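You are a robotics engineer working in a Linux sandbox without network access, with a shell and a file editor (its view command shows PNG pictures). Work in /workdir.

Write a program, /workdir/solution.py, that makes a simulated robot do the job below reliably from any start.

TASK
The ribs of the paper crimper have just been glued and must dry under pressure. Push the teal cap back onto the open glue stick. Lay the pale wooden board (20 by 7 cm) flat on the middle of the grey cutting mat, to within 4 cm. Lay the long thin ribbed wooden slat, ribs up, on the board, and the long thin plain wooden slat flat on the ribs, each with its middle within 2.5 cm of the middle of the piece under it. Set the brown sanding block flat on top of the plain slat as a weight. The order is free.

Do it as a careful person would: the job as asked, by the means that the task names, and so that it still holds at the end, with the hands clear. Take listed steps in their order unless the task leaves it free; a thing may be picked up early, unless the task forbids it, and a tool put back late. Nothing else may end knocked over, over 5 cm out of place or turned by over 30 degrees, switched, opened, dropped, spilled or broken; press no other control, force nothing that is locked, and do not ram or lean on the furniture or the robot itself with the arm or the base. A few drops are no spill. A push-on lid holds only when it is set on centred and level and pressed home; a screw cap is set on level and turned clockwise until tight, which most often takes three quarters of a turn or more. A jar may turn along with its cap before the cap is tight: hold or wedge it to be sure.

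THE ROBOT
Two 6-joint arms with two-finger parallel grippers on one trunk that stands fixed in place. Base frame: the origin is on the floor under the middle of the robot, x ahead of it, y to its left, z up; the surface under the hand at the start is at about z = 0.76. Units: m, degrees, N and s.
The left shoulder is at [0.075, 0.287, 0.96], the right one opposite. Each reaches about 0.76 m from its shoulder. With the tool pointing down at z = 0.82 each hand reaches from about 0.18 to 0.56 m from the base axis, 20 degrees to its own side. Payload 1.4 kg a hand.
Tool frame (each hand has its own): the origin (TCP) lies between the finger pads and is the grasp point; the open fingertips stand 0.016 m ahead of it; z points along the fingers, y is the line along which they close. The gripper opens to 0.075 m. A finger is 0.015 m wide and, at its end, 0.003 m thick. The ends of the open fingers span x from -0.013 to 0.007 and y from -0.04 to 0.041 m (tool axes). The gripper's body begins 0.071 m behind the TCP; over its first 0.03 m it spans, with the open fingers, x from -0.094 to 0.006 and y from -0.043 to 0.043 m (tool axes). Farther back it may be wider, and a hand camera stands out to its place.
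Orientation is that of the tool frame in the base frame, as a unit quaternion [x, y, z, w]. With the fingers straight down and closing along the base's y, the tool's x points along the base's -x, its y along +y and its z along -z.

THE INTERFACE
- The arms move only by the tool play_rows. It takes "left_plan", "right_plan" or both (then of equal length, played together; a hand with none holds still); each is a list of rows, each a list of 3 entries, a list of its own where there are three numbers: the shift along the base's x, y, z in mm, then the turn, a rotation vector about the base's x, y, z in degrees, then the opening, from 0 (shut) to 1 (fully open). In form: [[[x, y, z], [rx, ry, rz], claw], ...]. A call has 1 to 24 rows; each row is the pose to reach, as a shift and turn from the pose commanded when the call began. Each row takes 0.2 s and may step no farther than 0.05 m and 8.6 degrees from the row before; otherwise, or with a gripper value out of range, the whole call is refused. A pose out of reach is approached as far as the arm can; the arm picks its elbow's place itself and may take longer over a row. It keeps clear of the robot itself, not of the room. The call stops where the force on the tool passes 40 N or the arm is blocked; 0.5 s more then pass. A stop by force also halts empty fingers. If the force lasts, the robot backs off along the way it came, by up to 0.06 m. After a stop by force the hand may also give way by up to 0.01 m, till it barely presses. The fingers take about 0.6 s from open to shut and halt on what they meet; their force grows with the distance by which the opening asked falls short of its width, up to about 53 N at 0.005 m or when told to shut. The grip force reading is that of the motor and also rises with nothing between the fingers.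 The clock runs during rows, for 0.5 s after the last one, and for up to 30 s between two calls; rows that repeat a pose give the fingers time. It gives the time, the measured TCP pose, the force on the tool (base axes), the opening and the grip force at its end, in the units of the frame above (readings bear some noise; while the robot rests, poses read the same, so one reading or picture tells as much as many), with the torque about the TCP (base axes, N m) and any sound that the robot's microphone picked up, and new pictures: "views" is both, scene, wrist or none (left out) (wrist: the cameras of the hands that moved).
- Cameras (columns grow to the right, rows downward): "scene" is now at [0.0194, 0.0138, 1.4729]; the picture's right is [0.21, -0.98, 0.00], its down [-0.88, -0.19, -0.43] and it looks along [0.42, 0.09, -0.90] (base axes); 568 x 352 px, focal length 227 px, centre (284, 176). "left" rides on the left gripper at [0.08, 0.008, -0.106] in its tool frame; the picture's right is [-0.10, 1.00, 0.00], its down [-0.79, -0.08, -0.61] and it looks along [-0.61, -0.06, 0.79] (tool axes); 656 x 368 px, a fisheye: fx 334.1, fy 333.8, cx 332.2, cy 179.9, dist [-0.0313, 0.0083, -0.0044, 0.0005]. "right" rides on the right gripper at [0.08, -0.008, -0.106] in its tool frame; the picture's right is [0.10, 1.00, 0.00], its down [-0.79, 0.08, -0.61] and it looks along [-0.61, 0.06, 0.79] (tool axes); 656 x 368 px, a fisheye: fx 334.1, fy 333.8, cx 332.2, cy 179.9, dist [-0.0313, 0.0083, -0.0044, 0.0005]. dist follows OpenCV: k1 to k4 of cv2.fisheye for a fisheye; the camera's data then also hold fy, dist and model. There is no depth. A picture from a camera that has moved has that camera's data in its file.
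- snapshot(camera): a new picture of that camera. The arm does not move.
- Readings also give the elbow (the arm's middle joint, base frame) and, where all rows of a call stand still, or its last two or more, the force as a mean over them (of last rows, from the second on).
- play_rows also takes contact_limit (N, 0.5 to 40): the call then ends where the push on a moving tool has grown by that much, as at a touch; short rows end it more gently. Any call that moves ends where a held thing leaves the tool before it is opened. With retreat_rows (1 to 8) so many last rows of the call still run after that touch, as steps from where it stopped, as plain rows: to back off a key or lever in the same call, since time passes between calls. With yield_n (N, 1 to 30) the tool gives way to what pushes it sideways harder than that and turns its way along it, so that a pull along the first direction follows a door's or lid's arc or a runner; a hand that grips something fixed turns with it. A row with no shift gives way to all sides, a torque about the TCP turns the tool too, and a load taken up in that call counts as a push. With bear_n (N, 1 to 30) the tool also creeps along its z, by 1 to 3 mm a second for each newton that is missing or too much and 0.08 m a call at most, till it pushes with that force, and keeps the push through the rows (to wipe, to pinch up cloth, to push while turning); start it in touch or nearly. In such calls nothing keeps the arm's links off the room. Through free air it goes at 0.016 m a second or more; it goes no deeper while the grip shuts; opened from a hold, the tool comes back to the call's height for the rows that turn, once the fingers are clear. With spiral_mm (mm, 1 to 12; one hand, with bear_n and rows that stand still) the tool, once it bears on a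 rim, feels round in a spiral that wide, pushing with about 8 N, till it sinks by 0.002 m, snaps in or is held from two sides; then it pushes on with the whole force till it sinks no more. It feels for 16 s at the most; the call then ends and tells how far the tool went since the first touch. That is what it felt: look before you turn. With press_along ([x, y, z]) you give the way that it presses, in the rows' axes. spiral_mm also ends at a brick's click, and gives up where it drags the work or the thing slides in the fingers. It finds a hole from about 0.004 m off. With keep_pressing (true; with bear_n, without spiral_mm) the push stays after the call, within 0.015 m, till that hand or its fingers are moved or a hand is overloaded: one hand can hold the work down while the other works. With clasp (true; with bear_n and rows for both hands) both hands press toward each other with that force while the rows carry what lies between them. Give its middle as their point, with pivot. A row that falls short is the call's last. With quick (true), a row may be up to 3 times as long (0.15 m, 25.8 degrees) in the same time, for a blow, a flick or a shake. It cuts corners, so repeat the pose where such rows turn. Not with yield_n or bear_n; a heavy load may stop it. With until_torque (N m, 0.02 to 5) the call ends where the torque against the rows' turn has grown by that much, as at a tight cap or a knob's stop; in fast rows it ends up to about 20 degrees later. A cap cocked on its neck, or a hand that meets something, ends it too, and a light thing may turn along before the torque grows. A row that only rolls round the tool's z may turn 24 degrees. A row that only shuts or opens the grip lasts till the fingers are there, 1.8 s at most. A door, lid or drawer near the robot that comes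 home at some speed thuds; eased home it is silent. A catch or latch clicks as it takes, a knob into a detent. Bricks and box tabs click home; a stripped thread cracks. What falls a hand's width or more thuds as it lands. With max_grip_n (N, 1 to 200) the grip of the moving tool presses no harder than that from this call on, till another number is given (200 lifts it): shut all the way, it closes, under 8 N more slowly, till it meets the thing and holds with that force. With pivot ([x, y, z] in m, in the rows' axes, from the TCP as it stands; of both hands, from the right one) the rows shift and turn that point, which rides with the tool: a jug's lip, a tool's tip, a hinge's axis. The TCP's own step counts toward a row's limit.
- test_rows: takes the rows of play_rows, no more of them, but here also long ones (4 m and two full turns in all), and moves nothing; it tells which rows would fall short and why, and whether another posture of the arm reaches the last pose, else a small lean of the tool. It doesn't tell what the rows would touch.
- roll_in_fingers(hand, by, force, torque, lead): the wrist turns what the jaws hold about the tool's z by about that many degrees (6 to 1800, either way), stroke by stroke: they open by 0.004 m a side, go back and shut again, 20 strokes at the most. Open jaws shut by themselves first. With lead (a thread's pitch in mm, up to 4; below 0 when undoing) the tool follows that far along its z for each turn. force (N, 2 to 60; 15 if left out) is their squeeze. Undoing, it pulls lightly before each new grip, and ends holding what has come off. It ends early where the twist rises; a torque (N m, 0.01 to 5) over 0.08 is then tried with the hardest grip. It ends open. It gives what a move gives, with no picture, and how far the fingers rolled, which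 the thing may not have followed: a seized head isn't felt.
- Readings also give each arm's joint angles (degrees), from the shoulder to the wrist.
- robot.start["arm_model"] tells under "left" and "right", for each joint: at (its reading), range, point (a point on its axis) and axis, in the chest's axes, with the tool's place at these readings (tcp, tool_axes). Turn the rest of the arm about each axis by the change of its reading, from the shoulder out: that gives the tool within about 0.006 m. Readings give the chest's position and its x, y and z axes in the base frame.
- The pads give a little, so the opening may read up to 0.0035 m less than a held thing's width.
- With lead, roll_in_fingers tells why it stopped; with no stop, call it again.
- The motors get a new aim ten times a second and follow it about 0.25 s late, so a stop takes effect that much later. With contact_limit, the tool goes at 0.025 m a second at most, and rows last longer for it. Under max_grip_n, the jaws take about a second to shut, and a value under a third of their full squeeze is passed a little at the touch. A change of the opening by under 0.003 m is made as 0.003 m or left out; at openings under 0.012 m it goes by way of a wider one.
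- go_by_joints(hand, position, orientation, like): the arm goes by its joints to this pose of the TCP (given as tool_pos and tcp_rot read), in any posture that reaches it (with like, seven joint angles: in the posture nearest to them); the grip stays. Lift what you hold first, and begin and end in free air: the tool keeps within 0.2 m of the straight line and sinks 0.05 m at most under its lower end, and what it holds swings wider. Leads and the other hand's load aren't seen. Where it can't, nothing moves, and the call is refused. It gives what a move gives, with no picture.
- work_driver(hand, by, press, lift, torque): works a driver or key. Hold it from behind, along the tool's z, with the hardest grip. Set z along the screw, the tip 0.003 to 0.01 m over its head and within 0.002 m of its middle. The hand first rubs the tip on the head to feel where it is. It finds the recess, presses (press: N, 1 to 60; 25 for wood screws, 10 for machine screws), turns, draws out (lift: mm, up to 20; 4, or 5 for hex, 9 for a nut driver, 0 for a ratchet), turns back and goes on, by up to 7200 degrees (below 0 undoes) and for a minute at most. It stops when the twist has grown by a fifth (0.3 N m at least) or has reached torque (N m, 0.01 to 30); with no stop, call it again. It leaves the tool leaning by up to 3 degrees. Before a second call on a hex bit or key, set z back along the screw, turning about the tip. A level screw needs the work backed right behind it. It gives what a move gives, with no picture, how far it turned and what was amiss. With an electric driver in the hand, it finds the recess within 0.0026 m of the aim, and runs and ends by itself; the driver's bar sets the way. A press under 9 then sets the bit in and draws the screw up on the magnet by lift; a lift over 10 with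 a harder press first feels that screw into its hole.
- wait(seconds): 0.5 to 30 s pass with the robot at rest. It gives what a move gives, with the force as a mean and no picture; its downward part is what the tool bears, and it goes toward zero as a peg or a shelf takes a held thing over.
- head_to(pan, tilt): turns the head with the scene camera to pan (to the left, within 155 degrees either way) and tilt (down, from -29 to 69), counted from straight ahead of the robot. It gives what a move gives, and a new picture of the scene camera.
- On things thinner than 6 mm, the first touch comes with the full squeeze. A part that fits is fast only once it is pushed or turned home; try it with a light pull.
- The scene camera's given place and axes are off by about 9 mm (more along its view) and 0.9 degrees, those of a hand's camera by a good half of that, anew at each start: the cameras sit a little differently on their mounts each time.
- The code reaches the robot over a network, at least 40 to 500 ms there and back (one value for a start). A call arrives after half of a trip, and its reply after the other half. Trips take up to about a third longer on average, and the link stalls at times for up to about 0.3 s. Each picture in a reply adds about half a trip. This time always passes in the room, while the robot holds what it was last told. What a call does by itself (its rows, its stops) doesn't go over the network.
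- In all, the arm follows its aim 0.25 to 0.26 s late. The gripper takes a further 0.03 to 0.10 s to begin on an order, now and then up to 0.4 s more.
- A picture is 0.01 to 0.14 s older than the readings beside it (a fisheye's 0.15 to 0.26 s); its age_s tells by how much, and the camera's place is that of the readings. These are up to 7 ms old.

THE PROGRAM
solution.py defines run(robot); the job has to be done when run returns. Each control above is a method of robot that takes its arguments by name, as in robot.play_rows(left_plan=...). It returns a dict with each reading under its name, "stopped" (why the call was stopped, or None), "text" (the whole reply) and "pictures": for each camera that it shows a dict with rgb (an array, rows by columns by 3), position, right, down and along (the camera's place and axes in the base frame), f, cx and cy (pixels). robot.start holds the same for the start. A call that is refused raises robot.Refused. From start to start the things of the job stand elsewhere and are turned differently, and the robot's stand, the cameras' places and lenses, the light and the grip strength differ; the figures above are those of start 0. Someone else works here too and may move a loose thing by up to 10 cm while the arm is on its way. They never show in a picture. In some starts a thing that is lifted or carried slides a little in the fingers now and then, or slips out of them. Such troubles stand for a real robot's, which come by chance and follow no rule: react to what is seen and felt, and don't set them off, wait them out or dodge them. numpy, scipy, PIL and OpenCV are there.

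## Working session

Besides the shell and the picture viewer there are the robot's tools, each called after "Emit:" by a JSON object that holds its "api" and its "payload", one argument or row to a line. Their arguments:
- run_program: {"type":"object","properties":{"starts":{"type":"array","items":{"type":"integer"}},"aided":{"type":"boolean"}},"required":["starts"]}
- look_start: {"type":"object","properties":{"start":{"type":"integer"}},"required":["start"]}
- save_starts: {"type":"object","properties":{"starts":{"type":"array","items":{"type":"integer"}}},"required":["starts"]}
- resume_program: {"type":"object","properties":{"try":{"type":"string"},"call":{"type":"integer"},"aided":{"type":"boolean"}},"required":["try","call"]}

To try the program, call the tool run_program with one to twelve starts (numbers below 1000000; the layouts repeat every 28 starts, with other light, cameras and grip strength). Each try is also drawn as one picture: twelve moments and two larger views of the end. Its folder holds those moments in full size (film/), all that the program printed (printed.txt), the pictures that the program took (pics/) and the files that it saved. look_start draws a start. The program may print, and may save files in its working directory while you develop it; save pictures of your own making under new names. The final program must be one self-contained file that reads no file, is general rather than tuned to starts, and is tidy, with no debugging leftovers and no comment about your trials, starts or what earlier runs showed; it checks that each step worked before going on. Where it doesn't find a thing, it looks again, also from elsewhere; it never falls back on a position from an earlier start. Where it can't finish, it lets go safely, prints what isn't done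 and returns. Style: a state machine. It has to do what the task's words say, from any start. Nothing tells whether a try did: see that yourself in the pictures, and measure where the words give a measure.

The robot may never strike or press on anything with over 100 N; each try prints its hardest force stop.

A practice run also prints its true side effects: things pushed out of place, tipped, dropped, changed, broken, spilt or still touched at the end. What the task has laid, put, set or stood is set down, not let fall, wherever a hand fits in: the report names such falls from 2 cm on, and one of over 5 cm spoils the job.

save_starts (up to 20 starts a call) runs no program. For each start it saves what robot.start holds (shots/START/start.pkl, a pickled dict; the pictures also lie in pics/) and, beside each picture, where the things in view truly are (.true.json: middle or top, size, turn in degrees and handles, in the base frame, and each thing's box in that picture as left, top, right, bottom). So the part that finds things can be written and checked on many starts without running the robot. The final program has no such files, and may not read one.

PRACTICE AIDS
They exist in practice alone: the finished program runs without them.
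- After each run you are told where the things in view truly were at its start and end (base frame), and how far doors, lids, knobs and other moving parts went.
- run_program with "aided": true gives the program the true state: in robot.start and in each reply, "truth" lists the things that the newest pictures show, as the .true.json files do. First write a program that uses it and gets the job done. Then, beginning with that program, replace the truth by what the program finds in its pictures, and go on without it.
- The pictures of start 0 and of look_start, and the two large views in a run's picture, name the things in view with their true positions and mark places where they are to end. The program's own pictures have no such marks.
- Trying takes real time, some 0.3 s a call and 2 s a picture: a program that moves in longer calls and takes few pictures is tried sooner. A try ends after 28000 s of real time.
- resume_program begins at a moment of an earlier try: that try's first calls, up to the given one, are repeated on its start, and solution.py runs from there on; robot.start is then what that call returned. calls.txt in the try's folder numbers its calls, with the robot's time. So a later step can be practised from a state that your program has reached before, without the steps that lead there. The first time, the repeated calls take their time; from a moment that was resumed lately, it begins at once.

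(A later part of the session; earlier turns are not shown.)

```bash
cd /workdir && cp -r src old/src_ctx8 && wc -l src/*.py && cat src/h_job.py
```

```text
  137 src/a_geometry.py
  217 src/b_camera.py
  115 src/c_0things.py
  109 src/c_mat.py
  196 src/d_arm.py
  411 src/e_planning.py
  101 src/f_motion.py
  192 src/g_0finding.py
  201 src/g_sight.py
  354 src/h_job.py
 2033 total
# ---------------------------------------------------------------- the job

MOST_SETBACKS = 14
MOST_DECISIONS = 60


class State(Enum):
    SURVEY = auto()
    SEARCH = auto()
    DECIDE = auto()
    APPROACH = auto()
    GRASP = auto()
    CARRY = auto()
    PRESS_CAP = auto()
    SET_DOWN = auto()
    RELEASE = auto()
    RECOVER = auto()
    CONFIRM = auto()
    GIVE_UP = auto()
    DONE = auto()


class Job:
    """The state machine. Each state is the method of its name and gives the next state."""

    def __init__(self, robot):
        self.robot = robot
        self.arms = [Arm(name, robot.start) for name in ("left", "right")]
        self.driver = Driver(robot, self.arms)
        self.sight = Sight(self.driver)
        self.transfer = self.first_grasp = self.layout = self.stick_home = self.stick_left_at = None
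        self.planned_on, self.failed = {}, []
        self.setbacks = self.decisions = 0

    def run(self):
        state = State.SURVEY
        while state is not State.DONE:
            try:
                state = getattr(self, state.name.lower())()
            except (Trouble, self.robot.Refused) as trouble:
                print(f"{state.name}: {trouble}")
                self.setbacks += 1
                state = State.RECOVER if self.setbacks <= MOST_SETBACKS else State.GIVE_UP

    # ---- states

    def survey(self):
        for arm in self.arms:
            self.park(arm)
        self.sight.survey()
        return State.SEARCH

    def search(self):
        """Looks with the hands till both arms are calibrated and all things are found."""
        last_seen = [self.scene[name].pose.p for name in self.sight.missing() if name in self.scene]
        for point in last_seen + lookouts(self.sight.mat):
            arm = self.arms[int(point[1] < self.sight.mat.p[1])]
            if self.sight.missing() or not arm.calibrated:
                self.look_at(arm, point, bearing(point - arm.base))
        if self.sight.missing():
            raise Trouble("not found: " + ", ".join(self.sight.missing()))
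        if not all(arm.calibrated for arm in self.arms):
            raise Trouble("a hand's camera does not make out the mat")
        return State.DECIDE

    def decide(self):
        self.transfer = None
        self.decisions += 1
        if self.decisions > MOST_DECISIONS:
            return State.GIVE_UP
        if self.sight.missing():
            return State.SURVEY
        self.watch_stick()
        if not self.left_to_do():
            return State.CONFIRM
        self.transfer = self.next_transfer()
        self.planned_on = dict(self.scene)
        return State.APPROACH

    def approach(self):
        arm, thing = self.transfer.arm, self.transfer.thing
        tool = thing.pose @ self.transfer.grasp
        self.park(self.other(arm))
        self.look_at(arm, (thing.pose.p + tool.p) / 2, tool_angles(tool.R)[0])
        if self.disturbed():
            return State.DECIDE
        self.driver.grip(arm, thing.opening)
        self.travel(arm, self.pick_pose().shifted(HOVER * Z))
        self.sight.look(arm)
        return State.DECIDE if self.disturbed() else State.GRASP

    def grasp(self):
        arm, thing = self.transfer.arm, self.scene[self.transfer.thing.name]
        tool = self.pick_pose()
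        self.driver.reach(arm, tool.shifted(0.01 * Z), CAREFUL)
        if thing.tips_at == 0 and thing.bottom < MAT_TOP + BOARD.height + 0.001:
            over = self.driver.touch_down(arm, tool, 0.012)
            thing = thing.at(thing.pose.shifted(over * Z))
        else:
            self.driver.reach(arm, tool, SLOW)
            over = arm.pose.p[2] - tool.p[2]
        if over > 0.004:
            raise Trouble(f"the fingers were held up over the {thing.name}")
        self.driver.grip(arm, 0, thing.squeeze)
        self.first_grasp = seated_grasp(thing, arm.pose, self.transfer.grasp)
        self.transfer = replace(self.transfer, thing=thing, grasp=self.first_grasp)
        self.check_hold()
        self.driver.line(arm, arm.pose.shifted(0.015 * Z), 2 * SLOW)
        shift = drawing_out(self.transfer, self.scene.values())
        if shift.any():
            self.driver.line(arm, arm.pose.shifted(shift), 2 * SLOW)
            self.transfer = replace(self.transfer, thing=thing.at(thing.pose.shifted(shift)))
        self.look_in_hand()
        return State.CARRY

    def carry(self):
        arm, thing, grasp = self.transfer.arm, self.transfer.thing, self.transfer.grasp
        lift = (TIP - SEAT + 0.028) if thing.name == CAP.name else CARRY_GAP
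        way, cost = carrying_route(self.transfer, arm.pose, self.place_pose().shifted(lift * Z), self.scene.values(), self.sight.mat)
        if cost == np.inf:
            raise Trouble(f"there is no way to carry the {thing.name}")
        for leg in legs(arm.pose, way, thing):
            if displacement(thing.at(grasp.inverse()), thing.at(self.transfer.grasp.inverse())) > 0.008:
                return State.CARRY
            self.driver.follow(arm, leg, CAREFUL)
            self.look_in_hand()
        return State.PRESS_CAP if thing.name == CAP.name else State.SET_DOWN

    def press_cap(self):
        arm = self.transfer.arm
        for height in (TIP + 0.022, TIP + 0.009):
            self.driver.reach(arm, self.cap_at(height, 0, CAP_TILT), SLOW)
            self.look_in_hand()
        self.driver.heard = ""
        self.driver.reach(arm, self.cap_at(NECK + 0.005, 0, CAP_TILT), SLOW)
        for step in ((NECK - 0.002, -0.003, CAP_TILT), (NECK - 0.005, -0.001, CAP_TILT / 2), (SEAT + 0.004, 0, 0)):
            goal = self.cap_at(*step)
            self.driver.line(arm, goal, SLOW)
            if arm.pose.p[2] - goal.p[2] > 0.007 and "snap" not in self.driver.heard:
                raise Trouble("the cap does not go over the glue stick's neck")
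        self.driver.touch_down(arm, self.cap_at(SEAT + 0.002, 0, 0), 0.014)
        for _ in range(11):
            if "snap" in self.driver.heard:
                self.sight.note_capped()
                return State.RELEASE
            self.driver.press(arm, goal, 2.5)
        raise Trouble("the cap did not snap home")

    def set_down(self):
        arm, thing, target = self.transfer.arm, self.transfer.thing, self.transfer.target
        self.driver.line(arm, self.place_pose().shifted(0.01 * Z), 2 * SLOW)
        self.look_in_hand()
        goal = self.place_pose()
        if thing.slat:
            # Fingertips that touched the piece beneath would drag it along as they open.
            tips = goal.p[2] - tips_below(goal.R, thing.width) - target.p[2]
            self.driver.reach(arm, goal.shifted(max(TIP_CLEARANCE - tips, 0) * Z), SLOW)
        else:
            self.driver.touch_down(arm, goal, 0.03)
        if arm.pose.p[2] - goal.p[2] > 0.025:
            raise Trouble(f"the {thing.name} was held up over its place")
        self.sight.note_placed(thing.at(target))
        self.stick_left_at = self.scene[STICK.name].pose.p
        return State.RELEASE

    def release(self):
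        arm, thing = self.transfer.arm, self.transfer.thing
        self.let_go(arm, thing.opening)
        self.sight.look(arm)
        self.look_at(arm, self.transfer.target.p, tool_angles(arm.pose.R)[0])
        return State.DECIDE

    def recover(self):
        self.free_hand()
        self.failed += [(self.transfer.arm, self.transfer.thing.name)] if self.transfer else []
        self.transfer = self.layout = None
        return State.SURVEY

    def confirm(self):
        for arm in self.arms:
            self.park(arm)
        self.sight.survey()
        if self.sight.missing() or self.left_to_do():
            return State.SEARCH
        print("Done: the cap is on, and the board, both slats and the block are stacked on the mat.")
        return State.DONE

    def give_up(self):
        for step in (self.free_hand, partial(self.free_hand, go_back=False), *(partial(self.park, arm) for arm in self.arms)):
            with suppress(Trouble, self.robot.Refused):
                step()
        print("Not done: " + ("; ".join(self.left_to_do()) or "the last check"))
        return State.DONE

    # ---- deciding

    @property
    def scene(self):
        return self.sight.scene

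    def left_to_do(self):
        steps = [f"the {thing.name} is not in its place" for thing in STACK[stacked(self.scene, self.sight.mat):]]
        if not self.sight.capped:
            steps.insert(0, "the cap is not on the glue stick")
        if self.stick_home is not None and norm(self.scene[STICK.name].pose.p - self.stick_home) > 0.047:
            steps.append("the glue stick is not back in its place")
        return steps

    def watch_stick(self):
        """The glue stick belongs where it stood, or where someone else has put it."""
        place = self.scene[STICK.name].pose.p
        if self.stick_home is None or (self.stick_left_at is not None and norm(place - self.stick_left_at) > 0.02):
            self.stick_home, self.layout = place, None
        self.stick_left_at = place

    def next_transfer(self):
        mat, things = self.sight.mat, list(self.scene.values())
        stick = self.scene[STICK.name]
        if not self.sight.capped:
            return self.chosen(CAP, capping_transfers(self.arms, self.scene[CAP.name], stick, things))
        level = stacked(self.scene, mat)
        if level == len(STACK):
            return self.chosen(STICK, homing_transfers(self.arms, stick, self.stick_home, things))
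        if self.layout is None:
            self.layout = plan_layout(self.arms, mat, self.scene, level, self.stick_home)
        board, standing = self.layout
        if apart(standing.pose, stick.pose) > 0.008:
            return self.chosen(STICK, Picks(self.arms, stick, things).to(standing.pose, things))
        if level and apart(board, self.scene[BOARD.name].pose) < 0.008:
            board = self.scene[BOARD.name].pose
        else:
            level = 0
        thing = self.scene[STACK[level].name]
        for later in (self.scene[later.name] for later in STACK[:level:-1]):
            if lane(board).gap_to(later) < 0 or (later.bottom > thing.bottom + 0.002 and later.gap_to(thing) < 0):
                return self.chosen(later, parking_transfers(self.arms, mat, later, things, board))
        target = board if level == 0 else place_on(self.scene, level)
        transfer = self.best(Picks(self.arms, thing, things).to(target, things))
        return transfer or self.chosen(thing, parking_transfers(self.arms, mat, thing, things, board))

    def best(self, transfers):
        """An arm that has failed with a thing more than once is second choice for it."""
        transfers = [transfer.dearer(3 * max(self.failed.count((transfer.arm, transfer.thing.name)) - 1, 0)) for transfer in transfers]
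        return easiest(cheapest_first(transfers), self.scene.values(), self.sight.mat)

    def chosen(self, thing, transfers):
        transfer = self.best(transfers)
        if transfer is None:
            raise Trouble(f"there is no way to move the {thing.name}")
        return transfer

    def moved(self):
        """The things that are not where they were when the transfer was planned, as they lay then."""
        return [thing for name, thing in self.planned_on.items()
                if name in self.sight.missing() or displacement(thing, self.scene[name]) > 0.012]

    def disturbed(self):
        if self.moved():
            self.layout = None
        return bool(self.moved())

    # ---- doing

    def pick_pose(self):
        return self.scene[self.transfer.thing.name].pose @ self.transfer.grasp

    def place_pose(self):
        return self.transfer.target @ self.transfer.grasp

    def other(self, arm):
        return self.arms[arm is self.arms[0]]

    def cap_at(self, height, ahead, tilt):
        """The tool's pose that holds the cap's rim at this height on the glue stick."""
        rim = Pose(self.scene[STICK.name].pose.p + height * Z, self.transfer.target.R)
        tool = rim @ tipped_cap(self.transfer.grasp, tilt) @ self.transfer.grasp
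        return tool.shifted(ahead * heading(tool_angles(tool.R)[0]))

    def travel(self, arm, goal):
        """Moves an empty hand; while things are missing, it keeps over them if it can."""
        floors = [MAT_TOP + KINDS[name].height + 0.015 for name in self.sight.missing()]
        for floor in (max([MAT_TOP + CARRY_GAP] + floors), MAT_TOP + CARRY_GAP):
            way, cost = route(arm, arm.pose, goal, Body.of_hand(arm.opening), self.scene.values(), floor, self.sight.mat)
            if cost < np.inf:
                return self.driver.follow(arm, way.then(goal), FAST)
        raise Trouble(f"the {arm.name} hand finds no way")

    def park(self, arm):
        if norm(arm.pose.p - PARKED[arm.name].p) > 0.04:
            self.travel(arm, PARKED[arm.name])

    def look_at(self, arm, point, yaw):
        """Looks at the point from above, if the arm gets there."""
        pose = viewpoint(arm, point, yaw)
        if pose is not None:
            self.park(self.other(arm))
            self.travel(arm, pose)
            if arm.claw < 1:
                self.driver.grip(arm, FULL_OPENING)
            self.sight.look(arm)

    def check_hold(self):
        thing, opening = self.transfer.thing, self.transfer.arm.opening
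        if not -0.005 < opening - thing.width < 0.006:
            raise Trouble(f"the {thing.name} is not held: the fingers are {1000 * opening:.0f} mm apart")

    def look_in_hand(self):
        self.check_hold()
        grasp = self.sight.look_in_hand(self.transfer.arm, self.transfer.thing, self.transfer.grasp)
        self.transfer = replace(self.transfer, grasp=grasp)
        placed = self.transfer.thing.at(self.transfer.target)
        if abs(swing(placed, grasp, self.first_grasp)) > MOST_SWING:
            raise Trouble(f"the {placed.name} has swung in the fingers")
        for thing in self.moved():
            if thing.name != placed.name and min(placed.gap_to(thing), placed.gap_to(self.scene[thing.name])) < 0.01:
                raise Trouble(f"the {thing.name} has been moved")

    def free_hand(self, go_back=True):
        """Puts a held thing back where it was taken from, or else down under the hand, and opens the hand."""
        if self.first_grasp is None:
            return
        arm, thing = self.transfer.arm, self.transfer.thing
        self.driver.relax(arm)
        grasp = unswung(thing, self.transfer.grasp, self.first_grasp)
        held = thing.at(arm.pose @ grasp.inverse())
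        if arm.opening < 0.004:
            self.sight.note_lost(held)
        elif not (go_back and self.put_back(arm, thing.pose @ grasp)):
            under = [other.top for other in self.scene.values() if other.name != held.name and other.gap_to(held) < 0]
            self.driver.touch_down(arm, arm.pose.shifted((max([MAT_TOP] + under) - held.bottom) * Z), 0.03)
            self.sight.note_lost(held)
        if thing.name == STICK.name:
            self.stick_left_at = None
        self.let_go(arm, min(max(thing.opening, arm.opening + 0.015), FULL_OPENING))

    def put_back(self, arm, origin):
        """Whether there was a way back."""
        if apart(arm.pose, origin) > 0.01:
            way, cost = carrying_route(self.transfer, arm.pose, origin.shifted(CARRY_GAP * Z), self.scene.values(), self.sight.mat)
            if cost == np.inf:
                return False
            self.driver.follow(arm, way, CAREFUL)
        self.driver.touch_down(arm, origin, 0.03)
        return True

    def let_go(self, arm, opening):
        self.driver.relax(arm)
        self.driver.grip(arm, opening)
        self.first_grasp = None
        self.driver.line(arm, arm.pose.shifted(HOVER * Z), 2 * SLOW)


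def run(robot):
    Job(robot).run()
```

```bash
cd /workdir && cat src/f_motion.py
```

```text
# ---------------------------------------------------------------- moving

FAST, CAREFUL, SLOW = 0.022, 0.012, 0.003
PARKED = {"left": Pose(np.array([0.22, 0.44, 1.0]), tool_axes(30, 10)),
          "right": Pose(np.array([0.25, -0.34, 1.02]), tool_axes(-5, 10))}


class Driver:
    """Moves the arms, keeping track of what each was last told."""

    def __init__(self, robot, arms):
        self.robot, self.arms = robot, arms
        self.heard = ""

    def read(self, reply):
        for arm in self.arms:
            arm.read(reply)
        self.heard += str(reply.get("heard") or "")

    def play(self, arm, aims, **options):
        steps = arm.forward(np.array(aims)).minus(arm.forward(arm.aim))
        rows = [[(1000 * step[:3]).tolist(), step[3:].tolist(), float(arm.claw)] for step in steps]
        reply = self.robot.play_rows(**{f"{arm.name}_plan": rows}, views="none", **options)
        self.read(reply)
        arm.aim = aims[-1]
        if reply["stopped"] or "out of reach" in reply["text"]:
            arm.aim = arm.joints
            raise Trouble(f"the {arm.name} arm was stopped: {reply['stopped'] or 'out of reach'}")

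    def settle(self):
        """Waits till the arms are at rest, since pictures are older than the readings."""
        for _ in range(4):
            before = [arm.joints for arm in self.arms]
            self.read(self.robot.wait(seconds=0.5))
            if all(abs(arm.joints - joints).max() < 0.3 for arm, joints in zip(self.arms, before)):
                break

    def follow(self, arm, poses, pace):
        """Goes through stacked tool poses at `pace` m a row, easing in and out and leading the joints' friction."""
        path = np.vstack([arm.joints, arm.joints_for(poses)[0]])
        tools = arm.forward(path)
        steps = tools[1:].minus(tools[:-1])
        turns = np.maximum(norm(steps[:, 3:]), 0.7 * abs(np.diff(path, axis=0)).max(1))
        marks = np.r_[0, np.cumsum(np.maximum(norm(steps[:, :3]) / pace, turns / min(3.8, 800 * pace)))]
        calls = int(marks[-1] // 22) + 1
        u = np.linspace(0, 1, max(3, int(marks[-1] / calls) + 2))[1:]
        for call in range(calls):
            times = marks[-1] * (call + u - 0.6 * np.sin(2 * np.pi * u) / (2 * np.pi)) / calls
            aims, lead, before = [], arm.aim - arm.joints, arm.joints
            for joints in np.stack([np.interp(times, marks, column) for column in path.T], 1):
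                lead, before = np.clip(lead + 5 * (joints - before), -JOINT_LAG, JOINT_LAG), joints
                aims.append(joints + lead)
            self.play(arm, aims + aims[-1:])

    def line(self, arm, goal, pace):
        start = arm.pose
        self.follow(arm, start.nudged(np.linspace(0, 1, 13)[1:, None] * goal.minus(start)), pace)

    def reach(self, arm, goal, pace):
        """Goes along a line, and makes up for what the joints' friction leaves undone."""
        self.line(arm, goal, pace)
        for _ in range(3):
            if norm(arm.pose.p - goal.p) > 0.0018:
                aim = arm.aim + 0.8 * (arm.joints_for(goal)[0] - arm.joints)
                self.play(arm, [(arm.aim + aim) / 2, aim, aim])

    def steer(self, arm, aim, pose):
        """Takes a new aim, corrected so as to keep the tool straight over the pose."""
        drift = arm.joints - arm.joints_for(pose.shifted((arm.pose.p[2] - pose.p[2]) * Z))[0]
        aim = aim - 0.6 * drift
        self.play(arm, [(arm.aim + aim) / 2, aim, aim])

    def lower(self, arm, pose, more):
        """Lowers the aim by some metres more, wherever the tool gets to."""
        self.steer(arm, arm.inverse(arm.forward(arm.aim).shifted(-more * Z)), pose)

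    def press(self, arm, pose, more):
        """Presses straight down by some newtons more."""
        tool, points, axes = arm.chain(arm.joints)
        self.steer(arm, arm.aim + np.degrees(np.cross(axes, tool.p - points) @ (-more * Z) / JOINT_STIFFNESS), pose)

    def relax(self, arm):
        """Takes back a push."""
        aim = arm.joints + np.clip(arm.aim - arm.joints, -JOINT_LAG, JOINT_LAG)
        self.play(arm, [arm.aim + (aim - arm.aim) * u for u in (0.3, 0.6, 1, 1)])

    def touch_down(self, arm, goal, deepest):
        """Lowers the hand to the goal and on, till it is held up; gives how far over the goal that is."""
        self.line(arm, goal.shifted(-0.003 * Z), SLOW)
        for depth in np.arange(0.003, deepest, 0.002):
            over = arm.pose.p[2] - goal.p[2]
            if over + depth > 0.002 and (over < 0.0015 or depth > 0.008):
                return over
            self.lower(arm, goal, 0.002)
        raise Trouble("the hand finds nothing to rest on")

    def grip(self, arm, opening, squeeze=None):
        arm.claw = min(opening / FULL_OPENING, 1.0)
        self.play(arm, [arm.aim] * 3, **({"max_grip_n": squeeze} if squeeze else {}))
```

```bash
cd /workdir && cat src/g_sight.py && cat src/c_0things.py
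```

```text
# ---------------------------------------------------------------- keeping track

HEAD_POSES = ((0, 58), (-12, 52), (12, 64), (12, 48), (-12, 66))
WORK_REACH, MOVE_REACH = 0.36, 0.13
BLIND_ZONE = replace(PLATFORM, length=PLATFORM.length + 0.06)


def mat_border(mat):
    """Strips along the mat's edges, where from afar its colour and the table's blend into that of wood."""
    return [Thing("border", 2 * MAT_HALF[1 - k % 2], 0.022, 0.005, pose=mat @ level_pose(*MAT_HALF[k % 2] * heading(90 * k), 90 * k + 90))
            for k in range(4)]


@dataclass
class Sighting:
    """A guess at a thing's place, and how the picture bears it out."""

    guess: Thing
    fit: Fit

    @staticmethod
    def of(view, guess, others):
        return Sighting(guess, fit_lying(view, guess, others))

    @property
    def support(self):
        """The fit's support, counted in as many marks as it takes to know the thing."""
        return self.fit.support / (11 + 60 * self.guess.length)

    @property
    def thing(self):
        return self.guess.at(slid(self.guess, self.fit.x))

    @property
    def shows_end(self):
        """Without an end in sight, the thing might lie anywhere along its length."""
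        return np.linalg.inv(self.fit.information + np.eye(3))[0, 0] < 0.004 ** 2

    @property
    def clear(self):
        return self.shows_end and self.fit.share > (0.55 if self.guess.hue is CORK else 0.73)

    def blended(self, view):
        """Between the guess and the fit; the nearer the camera, the more the fit counts."""
        scale = np.array([1, 1, np.degrees(2 / self.guess.length)])
        known = np.diag((0.0015 * scale) ** 2)
        noise = np.diag((0.0005 * (view.grain(self.guess.pose.p) / 0.0006) ** 2 * scale) ** 2)
        noise += np.linalg.inv(self.fit.information + np.diag((1 / scale) ** 2))
        precision = np.linalg.inv(known + noise)
        step = self.fit.x if self.fit.x @ precision @ self.fit.x > 9 else known @ precision @ self.fit.x
        return self.guess.at(slid(self.guess, step))


class Sight:
    """What the pictures have shown of the mat and the things."""

    def __init__(self, driver):
        self.driver = driver
        self.mat = None
        self.scene, self.whites = {}, {}
        self.doubted, self.ruled_out = set(KINDS), []
        self.capped = False

    def missing(self):
        return sorted(self.doubted)

    def things(self, held=None):
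        return list({**self.scene, held.name: held}.values() if held else self.scene.values())

    def note_capped(self):
        self.capped = True
        self.doubted.discard(CAP.name)
        del self.scene[CAP.name]

    def note_placed(self, thing):
        self.scene[thing.name] = thing
        self.doubted.discard(thing.name)

    def note_lost(self, thing):
        """The thing has left the hand at this pose, and may lie under it."""
        fallen = thing.at(level_pose(*thing.pose.p[:2], MAT_TOP, thing.pose.yaw))
        self.scene[thing.name] = resting(fallen, self.mat, [other for other in self.things() if other.name != thing.name])
        self.doubted.add(thing.name)

    def survey(self):
        """Looks with the head, from more sides while something is missing."""
        for pan, tilt in HEAD_POSES:
            view = View(self.driver.robot.head_to(pan=pan, tilt=tilt)["pictures"]["scene"])
            if self.place_head(view):
                self.balance(view, "scene", self.things())
                self.update(view)
                if not self.missing():
                    break
        if self.mat is None:
            raise Trouble("the cutting mat is not found")

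    def place_head(self, view):
        mat = self.mat or find_mat(view)
        fit = register(view, mat, HEAD_DOUBT, self.things(), search=True)
        if fit.agreeing < 80 or fit.share < 0.6:
            return False
        self.mat, view.pose = mat, view.pose.nudged(fit.x)
        return True

    def hand_view(self, arm, held=None):
        """A picture of the hand's camera, placed by the mat in it."""
        self.driver.settle()
        view = View(self.driver.robot.snapshot(camera=arm.name)["pictures"][arm.name])
        if held is None and arm.finger_fits < 4:
            arm.fit_fingers(view)
        arm.hide_hand(view)
        if arm.finger_fits:
            arm.learn(view, self.mat, self.things(held))
        self.balance(view, arm.name, self.things(held))
        return view

    def look(self, arm):
        view = self.hand_view(arm)
        if arm.calibrated:
            self.update(view)

    def look_in_hand(self, arm, thing, grasp):
        """Looks with a hand that holds the thing; gives the tool's pose in the thing's frame."""
        view = self.hand_view(arm, thing.at(arm.pose @ grasp.inverse()))
        tool = view.pose @ arm.camera_in_tool().inverse()
        grasp = fit_held(view, thing, tool, grasp, [other for other in self.things() if other.name != thing.name])
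        self.update(view, thing.at(tool @ grasp.inverse()))
        return grasp

    def balance(self, view, camera, things):
        white = mat_white(view, self.mat, things)
        if white is not None:
            self.whites[camera] = white
        view.balance(self.whites.get(camera, np.ones(3)))

    def update(self, view, held=None):
        """Checks each thing against the picture, and seeks those that are not where they were."""
        for kind in (STICK, CAP, BLOCK, BOARD, PLAIN, RIBBED):
            if (held and held.name == kind.name) or (kind is CAP and self.capped):
                continue
            others = [BLIND_ZONE, *(thing for thing in self.things(held) if thing.name != kind.name)]
            if kind.slat and not view.close:
                others += mat_border(self.mat)
            found = self.locate(view, OPEN_STICK if kind is STICK and not self.capped else kind, others)
            if found:
                self.note_placed(kind.at(found.pose))
            elif kind.name not in self.doubted and self.times_missed(self.scene[kind.name]) < 2:
                self.doubted.add(kind.name)
                self.ruled_out += [self.scene[kind.name]] * view.close

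    def locate(self, view, kind, others):
        """The thing where the picture shows it, or where it was if that can't be seen; None if it is gone."""
        last = kind.at(self.scene[kind.name].pose if kind.name in self.scene else self.mat)
        sure = kind.name not in self.doubted
        enough = 0.7 if kind is RIBBED else 1
        best = kept = Sighting.of(view, last, others)
        well_seen = view.faces(last.pose.p)
        borne_out = kept.support > 1 and kept.fit.share > 0.93 if well_seen and not kind.round else kept.fit.share > 0.6
        if not (sure and borne_out):
            guesses = candidates(view, last, MOVE_REACH, 20, others)
            if not sure:
                guesses += candidates(view, kind.at(self.mat), WORK_REACH, 90, others)
            least = max(1.6 if kind.round else enough, 1.05 * kept.support + 0.2) if sure else enough
            for guess in guesses:
                for sighting in self.clear_sightings(view, guess, last if sure else None, others):
                    if sighting.support > least and self.credible(view, sighting, others):
                        best, least = sighting, sighting.support
        if best is not kept:
            turned = 0 if kind.round else wrap(best.thing.pose.yaw - last.pose.yaw, 180)
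            return kind.at(level_pose(*best.thing.pose.p, last.pose.yaw + turned))
        if kept.support < -0.5 and kept.fit.share < 0.35 and not (kind.round and axis_has_hue(view, last, others, unseen=True)):
            return None
        if not (sure or kind.name in self.scene and kept.support > enough and kept.clear and self.credible(view, kept, others)):
            return None
        return kept.blended(view) if well_seen and kept.fit.share > 0.55 and kept.fit.agreeing >= 12 else last

    def clear_sightings(self, view, guess, last, others):
        """A slat's ends are sought along its length; if none shows, it is left abreast of its last place."""
        def sighted(thing, along=0.0):
            return Sighting.of(view, resting(thing.at(slid(thing, (along, 0, 0))), self.mat, others), others)

        first = sighted(guess)
        if not guess.slat or first.support <= 0 or (first.clear and first.fit.share > 0.93):
            return [first] if first.clear else []
        clear = [sighting for sighting in (sighted(first.thing, along) for along in np.arange(-0.06, 0.061, 0.02)) if sighting.clear]
        if clear or last is None:
            return clear
        abreast = sighted(first.thing, first.thing.pose.inverse().apply(last.pose.p)[0])
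        return [abreast] if abreast.fit.share > 0.9 else []

    def credible(self, view, sighting, others):
        """The head's view does not count where a closer one has found nothing."""
        thing = sighting.thing
        shows_ribs = thing.hue is RIBS and view.grain(thing.pose.p) < 0.0015 and sighting.fit.share > 0.85
        return (shows_ribs or has_its_hue(view, thing, others)) and (view.close or not self.times_missed(thing))

    def times_missed(self, thing):
        """How often a hand's view has missed the thing at this place; if it is found there time and again, that view errs."""
        return sum(gone.name == thing.name and gone.gap(thing.pose.p) < 0.005 for gone in self.ruled_out)


# ---------------------------------------------------------------- things

TABLE_TOP = 0.760
MAT_TOP = 0.762
MAT_HALF = np.array([0.161, 0.237])
# Hues: redness and its spread, blueness and its spread.
WOOD, RIBS, CORK = (0.01, 0.04, -0.33, 0.09), (0.06, 0.06, -0.41, 0.11), (0.22, 0.065, -0.32, 0.16)
TEAL, PURPLE = (-0.4, 0.16, 0.0, 0.25), (0.4, 0.16, 0.55, 0.19)


@dataclass(frozen=True, eq=False)
class Thing:
    """A box or an upright cylinder. Its pose is the middle of its underside, x along its length."""

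    name: str
    length: float
    width: float
    height: float
    hue: tuple = None
    tips_at: float = 0.0
    opening: float = 0.0
    squeeze: float = 0.0
    pose: Pose = None

    def at(self, pose):
        return replace(self, pose=pose)

    @property
    def round(self):
        return self.length == self.width

    @property
    def slat(self):
        return self.length > 10 * self.width

    @property
    def half(self):
        return np.array([self.length, self.width]) / 2

    @property
    def bottom(self):
        return self.pose.p[2]

    @property
    def top(self):
        return self.bottom + self.height

    @cached_property
    def cloud(self):
        """Points that fill the underside, in the thing's own frame."""
        if self.round:
            return heading(np.arange(0, 360, 30)) * self.width / 2
        return combinations(*(np.linspace(-half, half, 2 + int(half / 0.008)) for half in self.half), [0])

    @cached_property
    def corners(self):
        """Those of the underside, counterclockwise."""
        if self.round:
            return heading(np.arange(0, 360, 12)) * self.width / 2
        return np.array([(1, 1, 0), (-1, 1, 0), (-1, -1, 0), (1, -1, 0)]) * [*self.half, 0]

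    def gap(self, points):
        """Level distance of points from the outline, below zero inside it."""
        local = abs((points - self.pose.p) @ self.pose.R[:, :2])
        if self.round:
            return norm(local) - self.width / 2
        beyond = local - self.half
        return norm(np.maximum(beyond, 0)) + np.minimum(beyond.max(-1), 0)

    def gap_to(self, other):
        return min(self.gap(other.pose.apply(other.cloud)).min(), other.gap(self.pose.apply(self.cloud)).min())

    def hides(self, eye, points, margin=0.002):
        """Whether the thing stands between the eye and each of the points."""
        to_local = self.pose.inverse()
        start = to_local.apply(eye) - self.height / 2 * Z
        ray = to_local.apply(points) - self.height / 2 * Z - start + 1e-9
        half = np.array([*self.half, self.height / 2]) + [margin, margin, 0]
        near, far = (-np.sign(ray) * half - start) / ray, (np.sign(ray) * half - start) / ray
        return np.maximum(near.max(-1), 0) < np.minimum(far.min(-1), 0.998)


BOARD = Thing("board", 0.2, 0.06, 0.012, WOOD, tips_at=0.002, opening=0.075, squeeze=50)
RIBBED = Thing("ribbed slat", 0.292, 0.02, 0.005, RIBS, tips_at=0.0, opening=0.038, squeeze=50)
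PLAIN = Thing("plain slat", 0.292, 0.02, 0.003, WOOD, tips_at=0.0, opening=0.038, squeeze=50)
BLOCK = Thing("sanding block", 0.11, 0.062, 0.03, CORK, tips_at=0.005, opening=0.075, squeeze=40)
CAP = Thing("cap", 0.025, 0.025, 0.024, TEAL, tips_at=0.007, opening=0.045, squeeze=30)
STICK = Thing("glue stick", 0.025, 0.025, 0.094, TEAL, tips_at=0.06, opening=0.045, squeeze=20)
STACK = (BOARD, RIBBED, PLAIN, BLOCK)
THINGS = STACK + (STICK, CAP)
KINDS = {thing.name: thing for thing in THINGS}

# Heights on the glue stick: the cap's rim when it is home, the top of the neck, the top of the glue.
SEAT, NECK, TIP = 0.070, 0.081, 0.089
OPEN_STICK = replace(STICK, height=TIP, hue=PURPLE)
PLATFORM = Thing("the robot's own platform", 0.33, 0.9, 0.85, pose=level_pose(0, 0, 0, 0))


def covered(eye, points, things, margin):
    """Which of the points some thing hides from the eye."""
    return np.any([np.zeros(points.shape[:-1], bool)] + [thing.hides(eye, points, margin) for thing in things], 0)


def on_mat(mat, points, margin=0.0):
    return (abs((points - mat.p) @ mat.R[:, :2]) < MAT_HALF - margin).all(-1)


def resting(thing, mat, others):
    """The thing at the height of what lies under its middle."""
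    on_the_mat = on_mat(mat, thing.pose.apply(thing.cloud)).mean() > 0.25
    lower = [piece.name for piece in STACK[:list(KINDS).index(thing.name)]]
    tops = [other.top for other in others if other.name in lower and other.gap(thing.pose.p) < 0 and other.top < thing.bottom + 0.013]
    return thing.at(level_pose(*thing.pose.p[:2], max([MAT_TOP if on_the_mat else TABLE_TOP] + tops), thing.pose.yaw))
```

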